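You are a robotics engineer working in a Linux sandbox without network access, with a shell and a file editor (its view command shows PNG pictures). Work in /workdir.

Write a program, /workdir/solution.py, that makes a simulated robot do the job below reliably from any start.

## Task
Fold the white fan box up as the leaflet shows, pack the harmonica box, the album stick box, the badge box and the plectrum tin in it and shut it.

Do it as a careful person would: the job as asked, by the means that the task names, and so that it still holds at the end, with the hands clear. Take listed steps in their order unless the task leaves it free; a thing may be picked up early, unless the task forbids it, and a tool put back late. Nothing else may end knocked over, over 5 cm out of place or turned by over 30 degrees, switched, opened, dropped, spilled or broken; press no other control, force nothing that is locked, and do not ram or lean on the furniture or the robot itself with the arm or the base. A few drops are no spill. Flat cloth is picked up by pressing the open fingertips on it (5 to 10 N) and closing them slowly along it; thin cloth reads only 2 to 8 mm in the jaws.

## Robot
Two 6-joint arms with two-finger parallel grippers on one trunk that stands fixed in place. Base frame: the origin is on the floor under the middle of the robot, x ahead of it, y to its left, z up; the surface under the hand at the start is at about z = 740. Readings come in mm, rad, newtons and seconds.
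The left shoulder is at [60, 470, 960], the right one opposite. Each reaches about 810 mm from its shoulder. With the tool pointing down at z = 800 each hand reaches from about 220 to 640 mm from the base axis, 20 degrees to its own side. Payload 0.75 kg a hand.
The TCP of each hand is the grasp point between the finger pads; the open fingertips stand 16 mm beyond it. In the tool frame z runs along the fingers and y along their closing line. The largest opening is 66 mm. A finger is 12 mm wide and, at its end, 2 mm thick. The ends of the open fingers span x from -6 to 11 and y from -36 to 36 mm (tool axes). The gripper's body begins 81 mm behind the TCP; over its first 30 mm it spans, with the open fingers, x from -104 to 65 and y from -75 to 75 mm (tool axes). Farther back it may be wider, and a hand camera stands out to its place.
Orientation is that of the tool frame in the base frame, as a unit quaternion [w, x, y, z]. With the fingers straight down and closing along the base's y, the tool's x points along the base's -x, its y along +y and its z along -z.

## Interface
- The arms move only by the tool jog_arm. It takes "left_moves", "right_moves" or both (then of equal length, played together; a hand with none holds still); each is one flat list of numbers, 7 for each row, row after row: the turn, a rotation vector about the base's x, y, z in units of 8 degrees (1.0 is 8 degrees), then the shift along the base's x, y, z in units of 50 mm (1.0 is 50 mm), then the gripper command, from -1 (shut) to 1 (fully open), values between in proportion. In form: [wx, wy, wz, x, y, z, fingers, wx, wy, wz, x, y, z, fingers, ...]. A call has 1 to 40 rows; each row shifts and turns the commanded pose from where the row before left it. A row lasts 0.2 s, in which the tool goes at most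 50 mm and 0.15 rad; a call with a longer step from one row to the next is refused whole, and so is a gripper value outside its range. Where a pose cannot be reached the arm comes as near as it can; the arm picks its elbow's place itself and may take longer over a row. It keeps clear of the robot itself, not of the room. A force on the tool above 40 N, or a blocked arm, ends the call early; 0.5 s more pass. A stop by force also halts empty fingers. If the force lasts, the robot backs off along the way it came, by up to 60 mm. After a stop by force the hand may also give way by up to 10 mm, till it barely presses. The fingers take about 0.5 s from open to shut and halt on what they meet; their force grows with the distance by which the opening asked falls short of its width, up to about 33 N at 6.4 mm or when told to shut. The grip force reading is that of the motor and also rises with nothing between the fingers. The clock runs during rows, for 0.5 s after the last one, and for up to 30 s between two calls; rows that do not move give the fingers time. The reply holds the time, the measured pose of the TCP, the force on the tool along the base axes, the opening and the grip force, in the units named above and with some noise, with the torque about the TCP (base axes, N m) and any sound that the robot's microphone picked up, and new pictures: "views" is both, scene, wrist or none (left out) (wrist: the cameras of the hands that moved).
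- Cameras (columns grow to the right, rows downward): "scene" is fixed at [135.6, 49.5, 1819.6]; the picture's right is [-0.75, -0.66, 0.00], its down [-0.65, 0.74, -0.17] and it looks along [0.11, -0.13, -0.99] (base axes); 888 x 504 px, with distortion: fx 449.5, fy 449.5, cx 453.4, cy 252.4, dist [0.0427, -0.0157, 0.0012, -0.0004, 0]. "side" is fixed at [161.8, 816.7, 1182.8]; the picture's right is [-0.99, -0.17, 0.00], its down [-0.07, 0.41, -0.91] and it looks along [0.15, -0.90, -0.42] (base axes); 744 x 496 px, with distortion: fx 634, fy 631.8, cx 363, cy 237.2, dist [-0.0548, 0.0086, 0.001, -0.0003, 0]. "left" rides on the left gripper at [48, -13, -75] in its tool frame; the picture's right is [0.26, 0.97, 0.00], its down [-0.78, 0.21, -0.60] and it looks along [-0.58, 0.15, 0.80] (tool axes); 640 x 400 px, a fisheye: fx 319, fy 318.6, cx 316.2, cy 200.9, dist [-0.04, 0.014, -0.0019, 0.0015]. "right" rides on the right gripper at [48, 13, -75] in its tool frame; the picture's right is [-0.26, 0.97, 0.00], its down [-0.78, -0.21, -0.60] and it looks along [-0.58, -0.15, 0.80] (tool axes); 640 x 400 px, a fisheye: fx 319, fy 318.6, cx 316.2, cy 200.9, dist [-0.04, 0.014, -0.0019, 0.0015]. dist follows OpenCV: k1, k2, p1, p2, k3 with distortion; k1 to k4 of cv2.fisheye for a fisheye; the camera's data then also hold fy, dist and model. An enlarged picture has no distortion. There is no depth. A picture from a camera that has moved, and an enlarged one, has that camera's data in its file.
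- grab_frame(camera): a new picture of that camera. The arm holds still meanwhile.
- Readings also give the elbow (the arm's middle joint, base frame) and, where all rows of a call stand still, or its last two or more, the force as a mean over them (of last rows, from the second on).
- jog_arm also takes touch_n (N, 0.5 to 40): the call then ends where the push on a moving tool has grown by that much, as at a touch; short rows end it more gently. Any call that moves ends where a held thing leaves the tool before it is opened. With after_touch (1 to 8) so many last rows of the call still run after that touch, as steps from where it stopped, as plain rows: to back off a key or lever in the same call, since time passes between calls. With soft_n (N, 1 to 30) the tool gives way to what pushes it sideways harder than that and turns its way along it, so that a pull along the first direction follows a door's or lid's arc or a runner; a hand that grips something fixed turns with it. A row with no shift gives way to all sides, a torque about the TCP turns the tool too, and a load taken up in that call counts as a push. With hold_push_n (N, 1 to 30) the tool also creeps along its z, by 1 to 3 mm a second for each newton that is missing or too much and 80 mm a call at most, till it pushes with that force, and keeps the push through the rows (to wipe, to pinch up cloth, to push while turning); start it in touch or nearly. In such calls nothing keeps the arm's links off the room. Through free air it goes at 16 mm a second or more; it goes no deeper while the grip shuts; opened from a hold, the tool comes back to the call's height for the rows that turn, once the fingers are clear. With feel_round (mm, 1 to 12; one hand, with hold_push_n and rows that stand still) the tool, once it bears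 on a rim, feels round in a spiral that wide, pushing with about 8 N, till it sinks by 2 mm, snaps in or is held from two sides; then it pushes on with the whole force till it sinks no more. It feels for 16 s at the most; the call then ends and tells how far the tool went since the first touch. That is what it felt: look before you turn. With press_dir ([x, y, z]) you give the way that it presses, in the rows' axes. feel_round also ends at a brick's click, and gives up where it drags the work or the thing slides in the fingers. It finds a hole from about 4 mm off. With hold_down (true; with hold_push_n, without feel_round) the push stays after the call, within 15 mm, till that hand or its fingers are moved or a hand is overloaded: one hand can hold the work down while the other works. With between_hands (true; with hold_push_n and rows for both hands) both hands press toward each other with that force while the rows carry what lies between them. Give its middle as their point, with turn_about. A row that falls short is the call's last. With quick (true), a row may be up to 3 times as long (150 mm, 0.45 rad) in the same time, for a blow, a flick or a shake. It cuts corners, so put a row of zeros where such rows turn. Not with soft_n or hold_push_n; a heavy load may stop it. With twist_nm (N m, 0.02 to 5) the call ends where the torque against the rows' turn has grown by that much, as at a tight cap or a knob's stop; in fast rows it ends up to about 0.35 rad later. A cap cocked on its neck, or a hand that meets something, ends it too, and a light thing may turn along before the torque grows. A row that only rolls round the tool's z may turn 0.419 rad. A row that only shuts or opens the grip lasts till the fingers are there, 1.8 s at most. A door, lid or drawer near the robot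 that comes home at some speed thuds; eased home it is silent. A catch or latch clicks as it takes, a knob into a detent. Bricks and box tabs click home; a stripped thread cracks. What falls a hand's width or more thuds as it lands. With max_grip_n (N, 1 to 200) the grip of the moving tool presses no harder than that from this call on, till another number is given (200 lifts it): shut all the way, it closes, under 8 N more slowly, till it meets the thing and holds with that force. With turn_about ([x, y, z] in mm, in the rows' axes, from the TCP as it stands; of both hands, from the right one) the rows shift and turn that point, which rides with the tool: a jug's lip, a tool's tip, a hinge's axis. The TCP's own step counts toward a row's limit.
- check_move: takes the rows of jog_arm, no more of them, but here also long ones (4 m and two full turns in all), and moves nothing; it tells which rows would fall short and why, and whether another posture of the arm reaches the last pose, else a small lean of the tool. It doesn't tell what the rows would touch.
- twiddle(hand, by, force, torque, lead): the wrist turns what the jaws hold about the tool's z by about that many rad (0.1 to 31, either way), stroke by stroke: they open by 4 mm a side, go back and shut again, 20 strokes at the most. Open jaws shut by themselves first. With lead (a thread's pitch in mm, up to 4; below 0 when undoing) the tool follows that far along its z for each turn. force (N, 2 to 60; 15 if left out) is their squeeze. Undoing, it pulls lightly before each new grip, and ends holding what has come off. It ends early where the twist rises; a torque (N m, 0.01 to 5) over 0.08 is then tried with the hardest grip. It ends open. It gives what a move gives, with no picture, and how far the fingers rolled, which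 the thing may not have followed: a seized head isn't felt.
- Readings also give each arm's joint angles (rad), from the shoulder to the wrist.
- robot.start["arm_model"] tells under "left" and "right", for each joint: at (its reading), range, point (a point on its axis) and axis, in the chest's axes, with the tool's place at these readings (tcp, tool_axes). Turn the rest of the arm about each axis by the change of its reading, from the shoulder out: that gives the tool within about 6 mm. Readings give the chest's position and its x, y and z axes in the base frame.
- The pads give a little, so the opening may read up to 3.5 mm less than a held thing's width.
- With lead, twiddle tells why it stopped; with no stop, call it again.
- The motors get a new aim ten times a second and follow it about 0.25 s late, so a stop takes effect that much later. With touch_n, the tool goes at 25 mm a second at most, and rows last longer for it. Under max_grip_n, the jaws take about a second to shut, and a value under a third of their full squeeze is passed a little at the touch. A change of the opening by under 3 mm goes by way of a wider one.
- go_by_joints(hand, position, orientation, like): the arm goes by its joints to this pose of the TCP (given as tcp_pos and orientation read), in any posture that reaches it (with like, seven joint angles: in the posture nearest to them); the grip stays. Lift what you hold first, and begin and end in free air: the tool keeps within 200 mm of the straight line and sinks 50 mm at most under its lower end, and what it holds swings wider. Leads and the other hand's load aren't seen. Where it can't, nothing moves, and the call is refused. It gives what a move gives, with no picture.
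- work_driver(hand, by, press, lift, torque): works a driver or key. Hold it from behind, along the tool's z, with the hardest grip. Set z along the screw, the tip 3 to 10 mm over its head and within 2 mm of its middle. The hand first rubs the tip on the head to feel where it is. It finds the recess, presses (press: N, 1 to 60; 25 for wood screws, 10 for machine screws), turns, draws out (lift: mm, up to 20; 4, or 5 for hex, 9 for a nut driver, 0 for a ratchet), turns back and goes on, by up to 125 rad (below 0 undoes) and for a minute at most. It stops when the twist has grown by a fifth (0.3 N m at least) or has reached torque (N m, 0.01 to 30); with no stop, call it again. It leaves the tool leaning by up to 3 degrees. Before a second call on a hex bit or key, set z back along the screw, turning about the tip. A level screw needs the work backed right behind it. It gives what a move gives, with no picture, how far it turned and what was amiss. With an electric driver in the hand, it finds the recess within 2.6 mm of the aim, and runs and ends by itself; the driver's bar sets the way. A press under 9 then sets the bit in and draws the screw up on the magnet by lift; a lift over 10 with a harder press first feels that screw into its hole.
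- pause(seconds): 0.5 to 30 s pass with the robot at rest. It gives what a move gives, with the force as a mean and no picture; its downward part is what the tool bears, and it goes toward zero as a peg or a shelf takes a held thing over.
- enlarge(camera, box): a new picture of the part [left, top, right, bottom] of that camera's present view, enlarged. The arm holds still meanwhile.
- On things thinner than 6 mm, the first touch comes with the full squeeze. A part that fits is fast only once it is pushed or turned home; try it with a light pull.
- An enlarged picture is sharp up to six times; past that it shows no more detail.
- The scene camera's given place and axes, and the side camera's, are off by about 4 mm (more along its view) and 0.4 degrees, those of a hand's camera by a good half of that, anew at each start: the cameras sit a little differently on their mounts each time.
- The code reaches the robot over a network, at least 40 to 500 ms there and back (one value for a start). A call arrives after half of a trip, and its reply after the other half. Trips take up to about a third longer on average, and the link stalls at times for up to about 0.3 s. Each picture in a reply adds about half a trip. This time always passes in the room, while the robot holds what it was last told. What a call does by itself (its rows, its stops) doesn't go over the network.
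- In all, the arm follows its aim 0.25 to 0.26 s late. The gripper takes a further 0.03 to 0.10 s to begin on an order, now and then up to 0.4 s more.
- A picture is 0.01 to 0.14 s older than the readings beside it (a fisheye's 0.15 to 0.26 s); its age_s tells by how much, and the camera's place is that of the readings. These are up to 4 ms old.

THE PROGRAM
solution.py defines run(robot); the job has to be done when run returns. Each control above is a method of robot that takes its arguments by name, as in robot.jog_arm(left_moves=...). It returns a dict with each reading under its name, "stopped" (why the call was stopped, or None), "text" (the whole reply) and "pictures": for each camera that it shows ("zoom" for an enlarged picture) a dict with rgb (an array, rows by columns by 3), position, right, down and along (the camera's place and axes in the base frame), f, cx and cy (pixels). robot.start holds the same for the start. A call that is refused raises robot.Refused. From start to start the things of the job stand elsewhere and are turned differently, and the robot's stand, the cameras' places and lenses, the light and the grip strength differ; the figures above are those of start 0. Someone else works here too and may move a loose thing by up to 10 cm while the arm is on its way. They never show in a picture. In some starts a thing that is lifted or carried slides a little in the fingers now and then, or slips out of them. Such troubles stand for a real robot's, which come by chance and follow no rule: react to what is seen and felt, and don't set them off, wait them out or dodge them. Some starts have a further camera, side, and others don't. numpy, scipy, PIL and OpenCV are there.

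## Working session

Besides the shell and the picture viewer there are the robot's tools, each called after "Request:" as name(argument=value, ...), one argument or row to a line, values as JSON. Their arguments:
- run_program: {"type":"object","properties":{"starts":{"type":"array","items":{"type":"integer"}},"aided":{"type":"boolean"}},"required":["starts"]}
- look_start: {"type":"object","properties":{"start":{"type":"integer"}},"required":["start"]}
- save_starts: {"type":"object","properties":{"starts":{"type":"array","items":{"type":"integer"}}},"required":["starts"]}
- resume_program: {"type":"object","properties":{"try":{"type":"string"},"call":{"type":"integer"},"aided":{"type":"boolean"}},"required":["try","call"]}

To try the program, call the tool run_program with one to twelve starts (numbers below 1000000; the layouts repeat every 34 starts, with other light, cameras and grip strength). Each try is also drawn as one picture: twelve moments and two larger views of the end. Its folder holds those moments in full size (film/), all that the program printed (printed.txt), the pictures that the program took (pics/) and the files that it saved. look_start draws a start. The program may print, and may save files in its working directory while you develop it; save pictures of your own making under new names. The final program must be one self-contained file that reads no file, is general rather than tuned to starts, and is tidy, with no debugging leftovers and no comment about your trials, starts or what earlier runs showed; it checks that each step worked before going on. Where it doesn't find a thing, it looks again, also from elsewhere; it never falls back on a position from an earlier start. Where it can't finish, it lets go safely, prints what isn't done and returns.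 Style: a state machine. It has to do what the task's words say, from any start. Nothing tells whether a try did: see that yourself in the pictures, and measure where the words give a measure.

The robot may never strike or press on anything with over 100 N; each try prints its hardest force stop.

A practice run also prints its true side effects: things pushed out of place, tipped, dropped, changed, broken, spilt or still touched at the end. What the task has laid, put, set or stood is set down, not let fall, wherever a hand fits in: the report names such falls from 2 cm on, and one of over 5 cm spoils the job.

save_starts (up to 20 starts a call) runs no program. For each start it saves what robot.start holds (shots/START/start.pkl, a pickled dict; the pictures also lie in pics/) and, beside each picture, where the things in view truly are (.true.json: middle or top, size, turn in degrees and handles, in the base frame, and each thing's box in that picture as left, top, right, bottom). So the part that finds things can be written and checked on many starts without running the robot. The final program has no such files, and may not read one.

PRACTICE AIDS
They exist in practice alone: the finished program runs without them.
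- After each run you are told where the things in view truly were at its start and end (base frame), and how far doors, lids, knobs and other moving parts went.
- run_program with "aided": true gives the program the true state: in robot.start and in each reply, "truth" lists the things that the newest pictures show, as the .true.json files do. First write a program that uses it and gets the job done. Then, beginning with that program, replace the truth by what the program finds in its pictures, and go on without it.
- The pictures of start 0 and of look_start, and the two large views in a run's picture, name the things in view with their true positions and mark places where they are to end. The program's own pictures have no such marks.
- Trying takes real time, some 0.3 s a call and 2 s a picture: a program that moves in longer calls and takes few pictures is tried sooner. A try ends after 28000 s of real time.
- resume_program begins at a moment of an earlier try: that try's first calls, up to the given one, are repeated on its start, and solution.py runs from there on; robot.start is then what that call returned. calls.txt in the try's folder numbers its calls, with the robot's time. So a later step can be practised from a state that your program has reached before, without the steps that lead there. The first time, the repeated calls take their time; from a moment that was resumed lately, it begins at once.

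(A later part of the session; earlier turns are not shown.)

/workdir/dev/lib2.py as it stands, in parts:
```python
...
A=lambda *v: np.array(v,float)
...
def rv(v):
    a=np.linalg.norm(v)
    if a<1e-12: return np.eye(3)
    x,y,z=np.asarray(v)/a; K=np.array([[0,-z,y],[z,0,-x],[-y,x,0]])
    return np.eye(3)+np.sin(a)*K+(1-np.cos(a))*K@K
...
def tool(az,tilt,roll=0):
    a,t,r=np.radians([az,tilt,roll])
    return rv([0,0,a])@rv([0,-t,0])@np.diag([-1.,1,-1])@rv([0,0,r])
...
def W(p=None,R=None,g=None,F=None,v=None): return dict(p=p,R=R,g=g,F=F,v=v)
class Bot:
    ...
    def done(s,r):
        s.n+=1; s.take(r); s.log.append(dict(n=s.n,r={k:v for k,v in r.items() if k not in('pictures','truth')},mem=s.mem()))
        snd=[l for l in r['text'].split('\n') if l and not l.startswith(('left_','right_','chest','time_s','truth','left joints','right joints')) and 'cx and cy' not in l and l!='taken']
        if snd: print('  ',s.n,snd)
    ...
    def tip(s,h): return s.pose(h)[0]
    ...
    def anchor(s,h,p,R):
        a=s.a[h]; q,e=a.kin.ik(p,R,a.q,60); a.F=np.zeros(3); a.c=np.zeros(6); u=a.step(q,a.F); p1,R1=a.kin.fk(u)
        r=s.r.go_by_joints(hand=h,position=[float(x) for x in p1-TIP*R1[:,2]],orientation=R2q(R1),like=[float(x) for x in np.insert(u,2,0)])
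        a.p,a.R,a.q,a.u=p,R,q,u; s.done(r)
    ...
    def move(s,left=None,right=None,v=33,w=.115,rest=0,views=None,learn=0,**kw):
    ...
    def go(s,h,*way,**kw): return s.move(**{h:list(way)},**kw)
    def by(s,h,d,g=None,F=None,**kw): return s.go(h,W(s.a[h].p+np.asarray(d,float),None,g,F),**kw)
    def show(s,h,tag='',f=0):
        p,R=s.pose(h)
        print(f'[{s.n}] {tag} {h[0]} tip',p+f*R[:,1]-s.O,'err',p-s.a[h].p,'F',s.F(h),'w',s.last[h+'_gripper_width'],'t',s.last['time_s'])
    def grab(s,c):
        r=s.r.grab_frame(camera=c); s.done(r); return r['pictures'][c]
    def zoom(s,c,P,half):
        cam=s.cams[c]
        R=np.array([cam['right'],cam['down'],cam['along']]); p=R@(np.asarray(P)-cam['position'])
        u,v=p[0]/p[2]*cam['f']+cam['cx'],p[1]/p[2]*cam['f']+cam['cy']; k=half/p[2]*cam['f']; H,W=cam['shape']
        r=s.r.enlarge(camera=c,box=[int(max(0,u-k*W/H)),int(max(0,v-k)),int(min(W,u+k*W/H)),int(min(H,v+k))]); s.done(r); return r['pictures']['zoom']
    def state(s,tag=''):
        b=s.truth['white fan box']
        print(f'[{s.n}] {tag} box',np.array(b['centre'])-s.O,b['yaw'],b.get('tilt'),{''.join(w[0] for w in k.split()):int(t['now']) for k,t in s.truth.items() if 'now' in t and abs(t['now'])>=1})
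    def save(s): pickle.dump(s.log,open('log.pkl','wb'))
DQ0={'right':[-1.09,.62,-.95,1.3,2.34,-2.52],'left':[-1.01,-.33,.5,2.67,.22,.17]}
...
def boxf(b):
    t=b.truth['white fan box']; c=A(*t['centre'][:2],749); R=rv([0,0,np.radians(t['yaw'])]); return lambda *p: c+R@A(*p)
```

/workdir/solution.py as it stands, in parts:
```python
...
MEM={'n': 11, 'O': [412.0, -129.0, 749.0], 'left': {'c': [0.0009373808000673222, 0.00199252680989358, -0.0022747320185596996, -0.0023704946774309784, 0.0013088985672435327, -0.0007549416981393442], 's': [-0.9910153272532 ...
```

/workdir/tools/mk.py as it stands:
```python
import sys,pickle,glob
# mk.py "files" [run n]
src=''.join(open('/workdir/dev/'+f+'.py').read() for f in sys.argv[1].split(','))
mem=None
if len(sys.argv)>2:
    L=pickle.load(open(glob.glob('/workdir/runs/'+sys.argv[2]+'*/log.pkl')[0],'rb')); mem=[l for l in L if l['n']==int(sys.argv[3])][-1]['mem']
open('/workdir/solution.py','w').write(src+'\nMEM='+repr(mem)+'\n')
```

View /tmp/a.png

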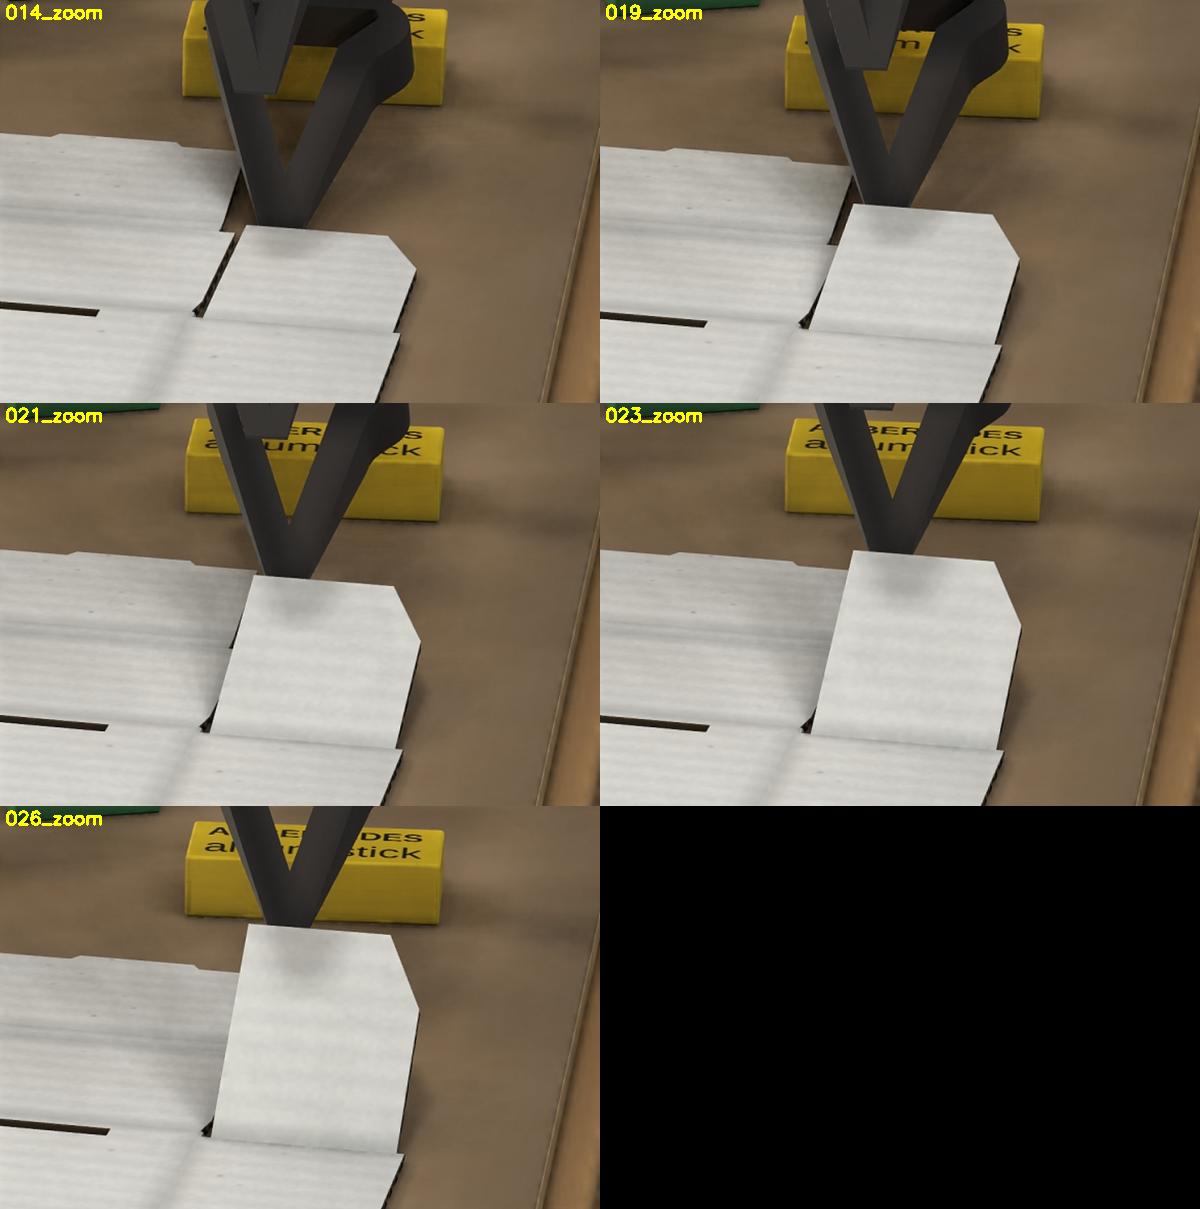

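```bash
cd /workdir; cat > dev/e6.py <<'E'
def run(robot):
    b=Bot(robot,DQ0,MEM); b.grab('side'); B=boxf(b)
    b.go('right',W(B(-112,-150,40),tool(90,45,90),-1),W(B(-112,-140,7)),v=20)
    b.go('right',W(B(-112,-115,7)),W(B(-112,-105,30)),v=10)
    for y in(-85,-70,-56,-40,-20):
        b.go('right',W(B(-112,y,30 if y<-45 else 22)),v=8); b.show('right'); b.grab('side'); b.state(f'push {y}')
        b.by('right',A(0,-35,5),v=25); b.grab('side'); b.state('free')
    b.done(robot.pause(seconds=5)); b.zoom('side',B(-112,-70,20),70); b.state('later')
    b.save()
E
python3 tools/mk.py lib2,e6 010 25; tail -3 runs/010_start0/calls.txt
```

```text
23 24.9 s grab_frame
24 28.7 s pause
25 28.9 s grab_frame
```

Request:
resume_program(
  try="010_start0",
  call=25,
  aided=true,
)

```text
start 0: the program ran to its end; ended at 57 s after 25 calls; force stops 0; side effects: fan box is still touched; picture: runs/011_start0/film.png
truly, at the start (base frame, mm): white fan box middle [412.0, -129.0, 750.0], turned 0.0 degrees; harmonica box middle [359.0, 318.0, 760.0], turned 108.0 degrees; white fan box inside top [412.0, -127.0, 752.0], turned 0.0 degrees; album stick box middle [311.0, -363.0, 758.0], turned -176.0 degrees; badge box middle [394.0, -443.0, 758.0], turned -158.0 degrees; plectrum tin middle [282.0, 212.0, 758.0], turned -55.0 degrees; white fan box left lid wing middle [308.0, 64.0, 750.0], turned to 0.0 degrees (shut 90.0, open 0.0); white fan box lid middle [412.0, 61.0, 750.0], turned to 0.0 degrees (shut 90.0, open 0.0); white fan box left back ear middle [298.0, -32.0, 750.0], turned to 0.0 degrees (shut 90.0, open 0.0); white fan box back wall middle [412.0, -31.0, 750.0], turned to -0.0 degrees (shut 90.0, open 0.0); packing project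 board middle [397.0, -70.0, 744.0], turned -90.0 degrees; white fan box lid flap middle [412.0, 148.0, 750.0], turned to 0.0 degrees (shut 90.0, open 0.0); white fan box left side middle [297.0, -129.0, 750.0], turned to 0.0 degrees (shut 90.0, open 0.0); white fan box right lid wing middle [516.0, 64.0, 750.0], turned to 0.0 degrees (shut 90.0, open 0.0); white fan box right back ear middle [526.0, -32.0, 750.0], turned to 0.0 degrees (shut 90.0, open 0.0); white fan box right side middle [527.0, -129.0, 750.0], turned to 0.0 degrees (shut 90.0, open 0.0)
truly, at the end (base frame, mm): white fan box middle [410.0, -124.0, 750.0], turned -3.0 degrees; harmonica box middle [359.0, 318.0, 760.0], turned 108.0 degrees; white fan box inside top [410.0, -122.0, 752.0], turned -3.0 degrees; album stick box middle [310.0, -352.0, 758.0], turned -177.0 degrees; badge box middle [394.0, -443.0, 758.0], turned -158.0 degrees; plectrum tin middle [282.0, 212.0, 758.0], turned -55.0 degrees; packing project board middle [397.0, -70.0, 744.0], turned -90.0 degrees; white fan box left front ear middle [290.0, -211.0, 765.0], turned to 30.2 degrees (shut 90.0, open 0.0); white fan box back wall middle [415.0, -27.0, 750.0], turned to 0.1 degrees (shut 90.0, open 0.0); white fan box left side middle [295.0, -117.0, 751.0], turned to 0.2 degrees (shut 90.0, open 0.0); white fan box right back ear middle [529.0, -34.0, 751.0], turned to 0.2 degrees (shut 90.0, open 0.0); white fan box left back ear middle [301.0, -21.0, 751.0], turned to 0.1 degrees (shut 90.0, open 0.0); white fan box front wall middle [404.0, -221.0, 750.0], turned to -0.0 degrees (shut 90.0, open 0.0); white fan box lid middle [420.0, 65.0, 750.0], turned to -0.1 degrees (shut 90.0, open 0.0); white fan box right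 side middle [524.0, -130.0, 751.0], turned to 0.1 degrees (shut 90.0, open 0.0); white fan box wall top middle [402.0, -250.0, 751.0], turned to -0.0 degrees (shut 90.0, open 0.0)
truly, parts that move: white fan box left lid wing turns from 90 (shut) to 0 (open) degrees: 0 at the start, 0 to 0 on the way, 0 at the end; white fan box lid turns from 90 (shut) to 0 (open) degrees: 0 at the start, -0.1 to 0 on the way, -0.1 at the end; white fan box left back ear turns from 90 (shut) to 0 (open) degrees: 0 at the start, 0 to 0.1 on the way, 0.1 at the end; white fan box back wall turns from 90 (shut) to 0 (open) degrees: -0 at the start, -0 to 0.1 on the way, 0.1 at the end; white fan box lid flap turns from 90 (shut) to 0 (open) degrees: 0 at the start, 0 to 0 on the way, 0 at the end; white fan box left side turns from 90 (shut) to 0 (open) degrees: 0 at the start, 0 to 0.2 on the way, 0.2 at the end; white fan box right lid wing turns from 90 (shut) to 0 (open) degrees: 0 at the start, 0 to 0 on the way, 0 at the end; white fan box right back ear turns from 90 (shut) to 0 (open) degrees: 0 at the start, 0 to 0.2 on the way, 0.2 at the end
[29]  r tip [-119.3  -74.4   29.4] err [ 0.  -0.4 -0.6] F [-1.2 -1.4  1. ] w 0.0 t 34.2
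[30] push -85 box [-3.  5.  1.] -3.0 0 {'lfe': 64}
[32] free box [-3.  5.  1.] -3.0 0 {'lfe': 30}
[33]  r tip [-119.4  -58.2   30.6] err [-0.8  0.8  0.6] F [-1.5 -0.9  1.2] w 0.0 t 38.0
[34] push -70 box [-3.  5.  1.] -3.0 0 {'lfe': 30}
[36] free box [-3.  5.  1.] -3.0 0 {'lfe': 30}
[37]  r tip [-119.   -44.1   30.8] err [-1.2  0.9  0.8] F [-1.4 -1.1  1.4] w 0.0 t 41.8
[38] push -56 box [-2.  5.  1.] -3.0 0 {'lfe': 30}
[40] free box [-2.  5.  1.] -3.0 0 {'lfe': 30}
[41]  r tip [-116.9  -29.4   22.2] err [ 0.1 -0.3  0.2] F [-1.8 -1.6  1. ] w 0.0 t 45.6
[42] push -40 box [-2.  5.  1.] -3.0 0 {'lfe': 30}
[44] free box [-2.  5.  1.] -3.0 0 {'lfe': 30}
[45]  r tip [-116.5   -8.4   22.5] err [-0.6  0.7  0.5] F [-0.6 -1.2  1. ] w 0.0 t 49.4
[46] push -20 box [-2.  5.  1.] -3.0 0 {'lfe': 30}
[48] free box [-2.  5.  1.] -3.0 0 {'lfe': 30}
[50] later box [-2.  5.  1.] -3.0 0 {'lfe': 30}
```

```bash
cd /workdir; cat > dev/e6.py <<'E'
def run(robot):
    b=Bot(robot,DQ0,MEM); b.grab('side'); B=boxf(b)
    def at(a,r): a=np.radians(a); return B(-112,-68-r*np.cos(a),1.5+r*np.sin(a))
    b.go('right',W(B(-112,-150,40),tool(90,45,90),-1),W(B(-112,-140,7)),v=20)
    b.go('right',W(B(-112,-115,7)),W(at(40,48)),v=10)
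    for a in(85,110,135,160,175):
        b.go('right',*[W(at(x,48),tool(90,45 if x<110 else 20,90)) for x in np.linspace(a/2,a,5)],v=20); b.show('right'); b.grab('side'); b.state(f'push {a}')
        b.go('right',*[W(at(x,48),tool(90,45 if x<110 else 20,90)) for x in np.linspace(a,a*.6-25,5)],v=20); b.grab('side'); b.state('free')
    b.done(robot.pause(seconds=5)); b.zoom('side',B(-112,-70,20),70); b.state('later')
    b.save()
E
python3 tools/mk.py lib2,e6 010 25
```

```text
(no output)
```

Request:
resume_program(
  try="010_start0",
  call=25,
  aided=true,
)

```text
start 0: the program ran to its end; ended at 64 s after 25 calls; force stops 0; side effects: fan box is still touched; picture: runs/012_start0/film.png
truly, at the start (base frame, mm): white fan box middle [412.0, -129.0, 750.0], turned 0.0 degrees; harmonica box middle [359.0, 318.0, 760.0], turned 108.0 degrees; white fan box inside top [412.0, -127.0, 752.0], turned 0.0 degrees; album stick box middle [311.0, -363.0, 758.0], turned -176.0 degrees; badge box middle [394.0, -443.0, 758.0], turned -158.0 degrees; plectrum tin middle [282.0, 212.0, 758.0], turned -55.0 degrees; white fan box left lid wing middle [308.0, 64.0, 750.0], turned to 0.0 degrees (shut 90.0, open 0.0); white fan box lid middle [412.0, 61.0, 750.0], turned to 0.0 degrees (shut 90.0, open 0.0); white fan box left back ear middle [298.0, -32.0, 750.0], turned to 0.0 degrees (shut 90.0, open 0.0); white fan box back wall middle [412.0, -31.0, 750.0], turned to -0.0 degrees (shut 90.0, open 0.0); packing project board middle [397.0, -70.0, 744.0], turned -90.0 degrees; white fan box lid flap middle [412.0, 148.0, 750.0], turned to 0.0 degrees (shut 90.0, open 0.0); white fan box left side middle [297.0, -129.0, 750.0], turned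 to 0.0 degrees (shut 90.0, open 0.0); white fan box right lid wing middle [516.0, 64.0, 750.0], turned to 0.0 degrees (shut 90.0, open 0.0); white fan box right back ear middle [526.0, -32.0, 750.0], turned to 0.0 degrees (shut 90.0, open 0.0); white fan box right side middle [527.0, -129.0, 750.0], turned to 0.0 degrees (shut 90.0, open 0.0)
truly, at the end (base frame, mm): white fan box middle [410.0, -124.0, 750.0], turned -3.0 degrees; harmonica box middle [359.0, 318.0, 760.0], turned 108.0 degrees; white fan box inside top [410.0, -122.0, 752.0], turned -3.0 degrees; album stick box middle [310.0, -363.0, 758.0], turned -176.0 degrees; badge box middle [394.0, -443.0, 758.0], turned -158.0 degrees; plectrum tin middle [282.0, 212.0, 758.0], turned -55.0 degrees; packing project board middle [397.0, -70.0, 744.0], turned -90.0 degrees; white fan box left front ear middle [291.0, -184.0, 780.0], turned to 92.1 degrees (shut 90.0, open 0.0); white fan box back wall middle [415.0, -27.0, 750.0], turned to 0.1 degrees (shut 90.0, open 0.0); white fan box left side middle [295.0, -117.0, 750.0], turned to 0.1 degrees (shut 90.0, open 0.0); white fan box right back ear middle [529.0, -34.0, 751.0], turned to 0.2 degrees (shut 90.0, open 0.0); white fan box left back ear middle [301.0, -21.0, 751.0], turned to 0.2 degrees (shut 90.0, open 0.0); white fan box front wall middle [404.0, -221.0, 751.0], turned to -0.0 degrees (shut 90.0, open 0.0); white fan box lid middle [420.0, 65.0, 751.0], turned to -0.1 degrees (shut 90.0, open 0.0); white fan box right side middle [524.0, -130.0, 751.0], turned to 0.1 degrees (shut 90.0, open 0.0); white fan box wall top middle [402.0, -250.0, 751.0], turned to -0.0 degrees (shut 90.0, open 0.0)
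truly, parts that move: white fan box left lid wing turns from 90 (shut) to 0 (open) degrees: 0 at the start, 0 to 0 on the way, 0 at the end; white fan box lid turns from 90 (shut) to 0 (open) degrees: 0 at the start, -0.1 to 0 on the way, -0.1 at the end; white fan box left back ear turns from 90 (shut) to 0 (open) degrees: 0 at the start, 0 to 0.2 on the way, 0.2 at the end; white fan box back wall turns from 90 (shut) to 0 (open) degrees: -0 at the start, -0 to 0.1 on the way, 0.1 at the end; white fan box lid flap turns from 90 (shut) to 0 (open) degrees: 0 at the start, 0 to 0 on the way, 0 at the end; white fan box left side turns from 90 (shut) to 0 (open) degrees: 0 at the start, 0 to 0.2 on the way, 0.1 at the end; white fan box right lid wing turns from 90 (shut) to 0 (open) degrees: 0 at the start, 0 to 0 on the way, 0 at the end; white fan box right back ear turns from 90 (shut) to 0 (open) degrees: 0 at the start, 0 to 0.2 on the way, 0.2 at the end
[29]  r tip [-118.6  -61.6   49. ] err [-0.  -0.3 -0.3] F [-0.5 -0.9 -0.7] w 0.0 t 34.6
[30] push 85 box [-3.  5.  1.] -3.0 0 {'lfe': 86}
[32] free box [-3.  5.  1.] -3.0 0 {'lfe': 42}
[33]  r tip [-119.1  -40.3   45.9] err [-1.6  0.3 -0.7] F [-1.9 -2.2  0.5] w 0.0 t 39.4
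[34] push 110 box [-3.  5.  1.] -3.0 0 {'lfe': 111}
[36] free box [-3.  5.  1.] -3.0 0 {'lfe': 57}
[37]  r tip [-118.3  -23.7   35. ] err [-1.7 -0.5 -0.5] F [-1.6 -3.   1.2] w 0.0 t 44.8
[38] push 135 box [-3.  5.  1.] -3.0 0 {'lfe': 136}
[40] free box [-3.  5.  1.] -3.0 0 {'lfe': 70}
[41]  r tip [-116.8  -13.4   17.1] err [-0.7 -1.4 -0.8] F [-1.7 -1.9  1.4] w 0.0 t 50.0
[42] push 160 box [-3.  5.  1.] -3.0 0 {'lfe': 161}
[44] free box [-3.  5.  1.] -3.0 0 {'lfe': 84}
[45]  r tip [-116.6  -10.4    8.7] err [-0.7 -1.1  3. ] F [ -5.5 -11.5  15.9] w 0.0 t 55.1
[46] push 175 box [-2.  5.  1.] -3.0 0 {'lfe': 172}
[48] free box [-2.  5.  1.] -3.0 0 {'lfe': 92}
[50] later box [-2.  5.  1.] -3.0 0 {'lfe': 92}
```

```bash
cd /workdir
cat > dev/e7.py <<'E'
def run(robot):
    b=Bot(robot,DQ0)
    O=A(*b.truth['white fan box']['centre'][:2],749); b.O=O
    b.anchor('left',A(380,60,900),tool(-40,0)); b.anchor('right',A(400,-330,950),tool(30,0))
    Rl=tool(-90,40)
    for sx in(-1,1):
        B=boxf(b); d=A(-sx,0,0); Rr=rv(np.cross([0,0,1],d)*np.radians(-0))@tool(90,0); Rr=rv([0,-sx*np.radians(-1),0])@Rr
        sg=np.sign(Rr[:,1]@d); f=Rr[:,1]*33*sg
        Rr=rv(np.cross([0,0,1],d)*np.radians(-4))@tool(90,0); f=Rr[:,1]*33*sg; print(f)
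        st=B(sx*146,-40,0)+f
        if sx<0:
            b.move(left=[W(O+A(0,60,40),Rl,-1),W(O+A(0,60,16),v=12)],right=[W(st+A(0,0,70),Rr,1),W(st+A(0,0,12),v=20)],learn=.7)
            b.move(left=[W(O+A(0,60,8),v=5),W(F=A(0,0,-20))],right=[W(st+A(0,0,.5),v=5),W(F=A(0,0,-2))]); b.show('left')
        else:
            b.move(right=[W(b.a['right'].p+A(0,0,70)),W(st+A(0,0,90),Rr,1),W(st+A(0,0,12),v=20)],learn=.7)
            b.move(right=[W(st+A(0,0,.5),v=5),W(F=A(0,0,-2))])
        b.show('right',f=-33*sg)
        b.go('right',W(st+d*7+A(0,0,.5),v=3),W(F=d*9+A(0,0,-1))); b.show('right','edge',-33*sg); p0=b.tip('right')
        def arc(a,N=8):
            a=np.radians(a); return W(p0+51*(d*(1-np.cos(a))+A(0,0,np.sin(a))),F=N*(d*np.cos(a)+A(0,0,-np.sin(a)))+d*np.sin(a)+A(0,0,np.cos(a)))
        for a in(15,45,75,105,135,165):
            b.go('right',*[arc(x) for x in range(max(0,a-25),a+1,5)],v=5); b.show('right',str(a),-33*sg); b.zoom('side',B(sx*90,-40,30),70); b.state()
        b.go('right',W(b.a['right'].p+A(0,0,60),F=A(0,0,0))); b.grab('side'); b.state('free')
    b.save()
E
python3 tools/mk.py lib2,e7
```

```text
(no output)
```

Request:
run_program(
  starts=[0],
  aided=true,
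)

```text
start 0: the program ran to its end; ended at 48 s after 36 calls; force stops 0; side effects: none; picture: runs/013_start0/film.png
truly, at the start (base frame, mm): white fan box middle [412.0, -129.0, 750.0], turned 0.0 degrees; harmonica box middle [359.0, 318.0, 760.0], turned 108.0 degrees; white fan box inside top [412.0, -127.0, 752.0], turned 0.0 degrees; album stick box middle [311.0, -363.0, 758.0], turned -176.0 degrees; badge box middle [394.0, -443.0, 758.0], turned -158.0 degrees; plectrum tin middle [282.0, 212.0, 758.0], turned -55.0 degrees; white fan box left lid wing middle [308.0, 64.0, 750.0], turned to 0.0 degrees (shut 90.0, open 0.0); white fan box lid middle [412.0, 61.0, 750.0], turned to 0.0 degrees (shut 90.0, open 0.0); white fan box left back ear middle [298.0, -32.0, 750.0], turned to 0.0 degrees (shut 90.0, open 0.0); white fan box back wall middle [412.0, -31.0, 750.0], turned to -0.0 degrees (shut 90.0, open 0.0); packing project board middle [397.0, -70.0, 744.0], turned -90.0 degrees; white fan box lid flap middle [412.0, 148.0, 750.0], turned to 0.0 degrees (shut 90.0, open 0.0); white fan box left side middle [297.0, -129.0, 750.0], turned to 0.0 degrees (shut 90.0, open 0.0); white fan box right lid wing middle [516.0, 64.0, 750.0], turned to 0.0 degrees (shut 90.0, open 0.0); white fan box right back ear middle [526.0, -32.0, 750.0], turned to 0.0 degrees (shut 90.0, open 0.0); white fan box right side middle [527.0, -129.0, 750.0], turned to 0.0 degrees (shut 90.0, open 0.0)
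truly, at the end (base frame, mm): white fan box middle [409.0, -117.0, 750.0], turned 4.0 degrees; harmonica box middle [359.0, 318.0, 760.0], turned 108.0 degrees; white fan box inside top [409.0, -115.0, 752.0], turned 4.0 degrees; album stick box middle [311.0, -363.0, 758.0], turned -176.0 degrees; badge box middle [394.0, -443.0, 758.0], turned -158.0 degrees; plectrum tin middle [282.0, 212.0, 758.0], turned -55.0 degrees; packing project board middle [397.0, -70.0, 744.0], turned -90.0 degrees; white fan box back wall middle [403.0, -20.0, 750.0], turned to 0.0 degrees (shut 90.0, open 0.0); white fan box front wall middle [416.0, -214.0, 751.0], turned to 0.0 degrees (shut 90.0, open 0.0); white fan box wall top middle [418.0, -243.0, 751.0], turned to 0.0 degrees (shut 90.0, open 0.0); white fan box inner wall middle [420.0, -271.0, 751.0], turned to 0.0 degrees (shut 90.0, open 0.0); white fan box right back ear middle [517.0, -13.0, 751.0], turned to 1.1 degrees (shut 90.0, open 0.0); white fan box right side middle [524.0, -109.0, 751.0], turned to 0.0 degrees (shut 90.0, open 0.0); white fan box right front ear middle [530.0, -207.0, 751.0], turned to 0.2 degrees (shut 90.0, open 0.0); white fan box left back ear middle [289.0, -28.0, 751.0], turned to 0.7 degrees (shut 90.0, open 0.0); white fan box lid middle [397.0, 72.0, 751.0], turned to -0.0 degrees (shut 90.0, open 0.0)
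truly, parts that move: white fan box left lid wing turns from 90 (shut) to 0 (open) degrees: 0 at the start, 0 to 0 on the way, 0 at the end; white fan box lid turns from 90 (shut) to 0 (open) degrees: 0 at the start, -0.2 to 0 on the way, -0 at the end; white fan box left back ear turns from 90 (shut) to 0 (open) degrees: 0 at the start, 0 to 0.7 on the way, 0.7 at the end; white fan box back wall turns from 90 (shut) to 0 (open) degrees: -0 at the start, -0.1 to 0.2 on the way, 0 at the end; white fan box lid flap turns from 90 (shut) to 0 (open) degrees: 0 at the start, 0 to 0 on the way, 0 at the end; white fan box left side turns from 90 (shut) to 0 (open) degrees: 0 at the start, 0 to 1.5 on the way, 0.1 at the end; white fan box right lid wing turns from 90 (shut) to 0 (open) degrees: 0 at the start, 0 to 0 on the way, 0 at the end; white fan box right back ear turns from 90 (shut) to 0 (open) degrees: 0 at the start, 0 to 1.2 on the way, 1.1 at the end
-0.3] err [-2.8 -1.4 -1. ] F [-1.4 -0.6  5.6] w 65.9 t 7.8
[5] edge r tip [-135.1  -41.4    1.2] err [ 3.9 -1.2  0.7] F [-7.7 -2.1 -1.4] w 65.9 t 9.6
[6] 15 r tip [-122.2  -41.6   16.6] err [11.2 -1.   2.5] F [ 0.2  0.6 -1. ] w 65.9 t 11.1
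[7]  box [5. 4. 1.] 2.0 0 {'rbe': 1}
[8] 45 r tip [-111.8  -44.2   36.1] err [ 8.4 -3.4 -1. ] F [-0.4  0.4 -1.2] w 65.9 t 13.3
[9]  box [5. 4. 1.] 2.0 0 {'rbe': 1}
[10] 75 r tip [-96.2 -45.2  46.1] err [ 1.1 -4.1 -4.6] F [-2.5 -1.6  1.5] w 65.9 t 15.5
[11]  box [5. 4. 1.] 2.0 0 {'rbe': 1}
[12] 105 r tip [-77.8 -43.4  43.6] err [-6.8 -1.9 -7.7] F [-1.6 -1.7  0.7] w 65.9 t 17.7
[13]  box [5. 5. 1.] 2.0 0 {'rbe': 1}
[14] 135 r tip [-61.7 -39.4  34.4] err [-13.6   3.   -3.6] F [-12.3 -12.6  10.8] w 65.9 t 19.9
[15]  box [6. 7. 1.] 3.0 0 {'rbe': 1}
[16] 165 r tip [-49.7 -38.1   8.8] err [-14.7   4.   -6.8] F [-2.1 -2.6  0.6] w 65.9 t 22.2
[17]  box [7. 7. 1.] 3.0 0 {'rbe': 1}
[19] free box [7. 7. 1.] 3.0 0 {'rbe': 1}
[-32.9   0.    2.3]
   20 ['stops so far: 1', 'stopped in row 3 (right hand): the arm was blocked (hand on the other arm); the commanded pose is now the measured one']
  STOP stopped in row 3 (right hand): the arm was blocked (hand on the other arm); the commanded pose is now the measured one
   21 ['stops so far: 1']
[21]  r tip [151.4 -22.    1.3] err [-3.5  2.3  0.4] F [-2.5  0.   8.9] w 65.3 t 32.3
   22 ['stops so far: 1']
[22] edge r tip [144.5 -22.6   1.4] err [-3.5  2.   0.3] F [ 4.8 -1.1 10.7] w 66.1 t 34.0
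   23 ['stops so far: 1']
[23] 15 r tip [123.3 -11.7   2.4] err [-19.3  10.2 -10.9] F [ 5.5  3.5 -2.2] w 66.1 t 35.5
[24]  box [-2. 12.  1.] 4.0 0 {'rbe': 1}
   25 ['stops so far: 1']
[25] 45 r tip [112.5 -14.7  20.5] err [-16.9   7.2 -15.7] F [ 4.7  4.  -1.6] w 66.1 t 37.6
[26]  box [-2. 12.  1.] 4.0 0 {'rbe': 1}
   27 ['stops so far: 1']
[27] 75 r tip [ 95.4 -20.7  33.3] err [-11.2   1.5 -16.3] F [3.8 3.1 0.1] w 66.1 t 39.8
[28]  box [-2. 12.  1.] 4.0 0 {'rbe': 1}
   29 ['stops so far: 1']
[29] 105 r tip [ 77.  -27.8  37.2] err [ -3.3  -5.  -13. ] F [ 4.4  4.3 -0.7] w 66.1 t 42.1
[30]  box [-2. 12.  1.] 4.0 0 {'rbe': 1}
   31 ['stops so far: 1']
[31] 135 r tip [ 68.5 -34.6  33. ] err [ 11.1 -10.9  -4.8] F [6.  3.1 1. ] w 66.1 t 44.3
[32]  box [-2. 12.  1.] 4.0 0 {'rbe': 1}
   33 ['stops so far: 1']
[33] 165 r tip [ 65.9 -38.   17.9] err [ 21.7 -13.5   2.3] F [ 5.3 -0.3  3. ] w 66.1 t 46.5
[34]  box [-3. 12.  1.] 4.0 0 {'rbe': 1}
   35 ['stops so far: 1']
[36] free box [-3. 12.  1.] 4.0 0 {'rbe': 1}
```

```bash
cd /workdir; ls; ls dev tools runs
```

```text
dev
pics
runs
shots
solution.py
start0
tools
dev:
e1.py
e2.py
e3.py
e4.py
e5.py
e6.py
e7.py
lib0.py
lib1.py
lib2.py
model.py

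runs:
003_start0
004_start0
005_start0
006_start0
007_start0
008_start0
009_start0
010_start0
011_start0
012_start0
013_start0

tools:
mk.py
rect.py
sheet.py
```

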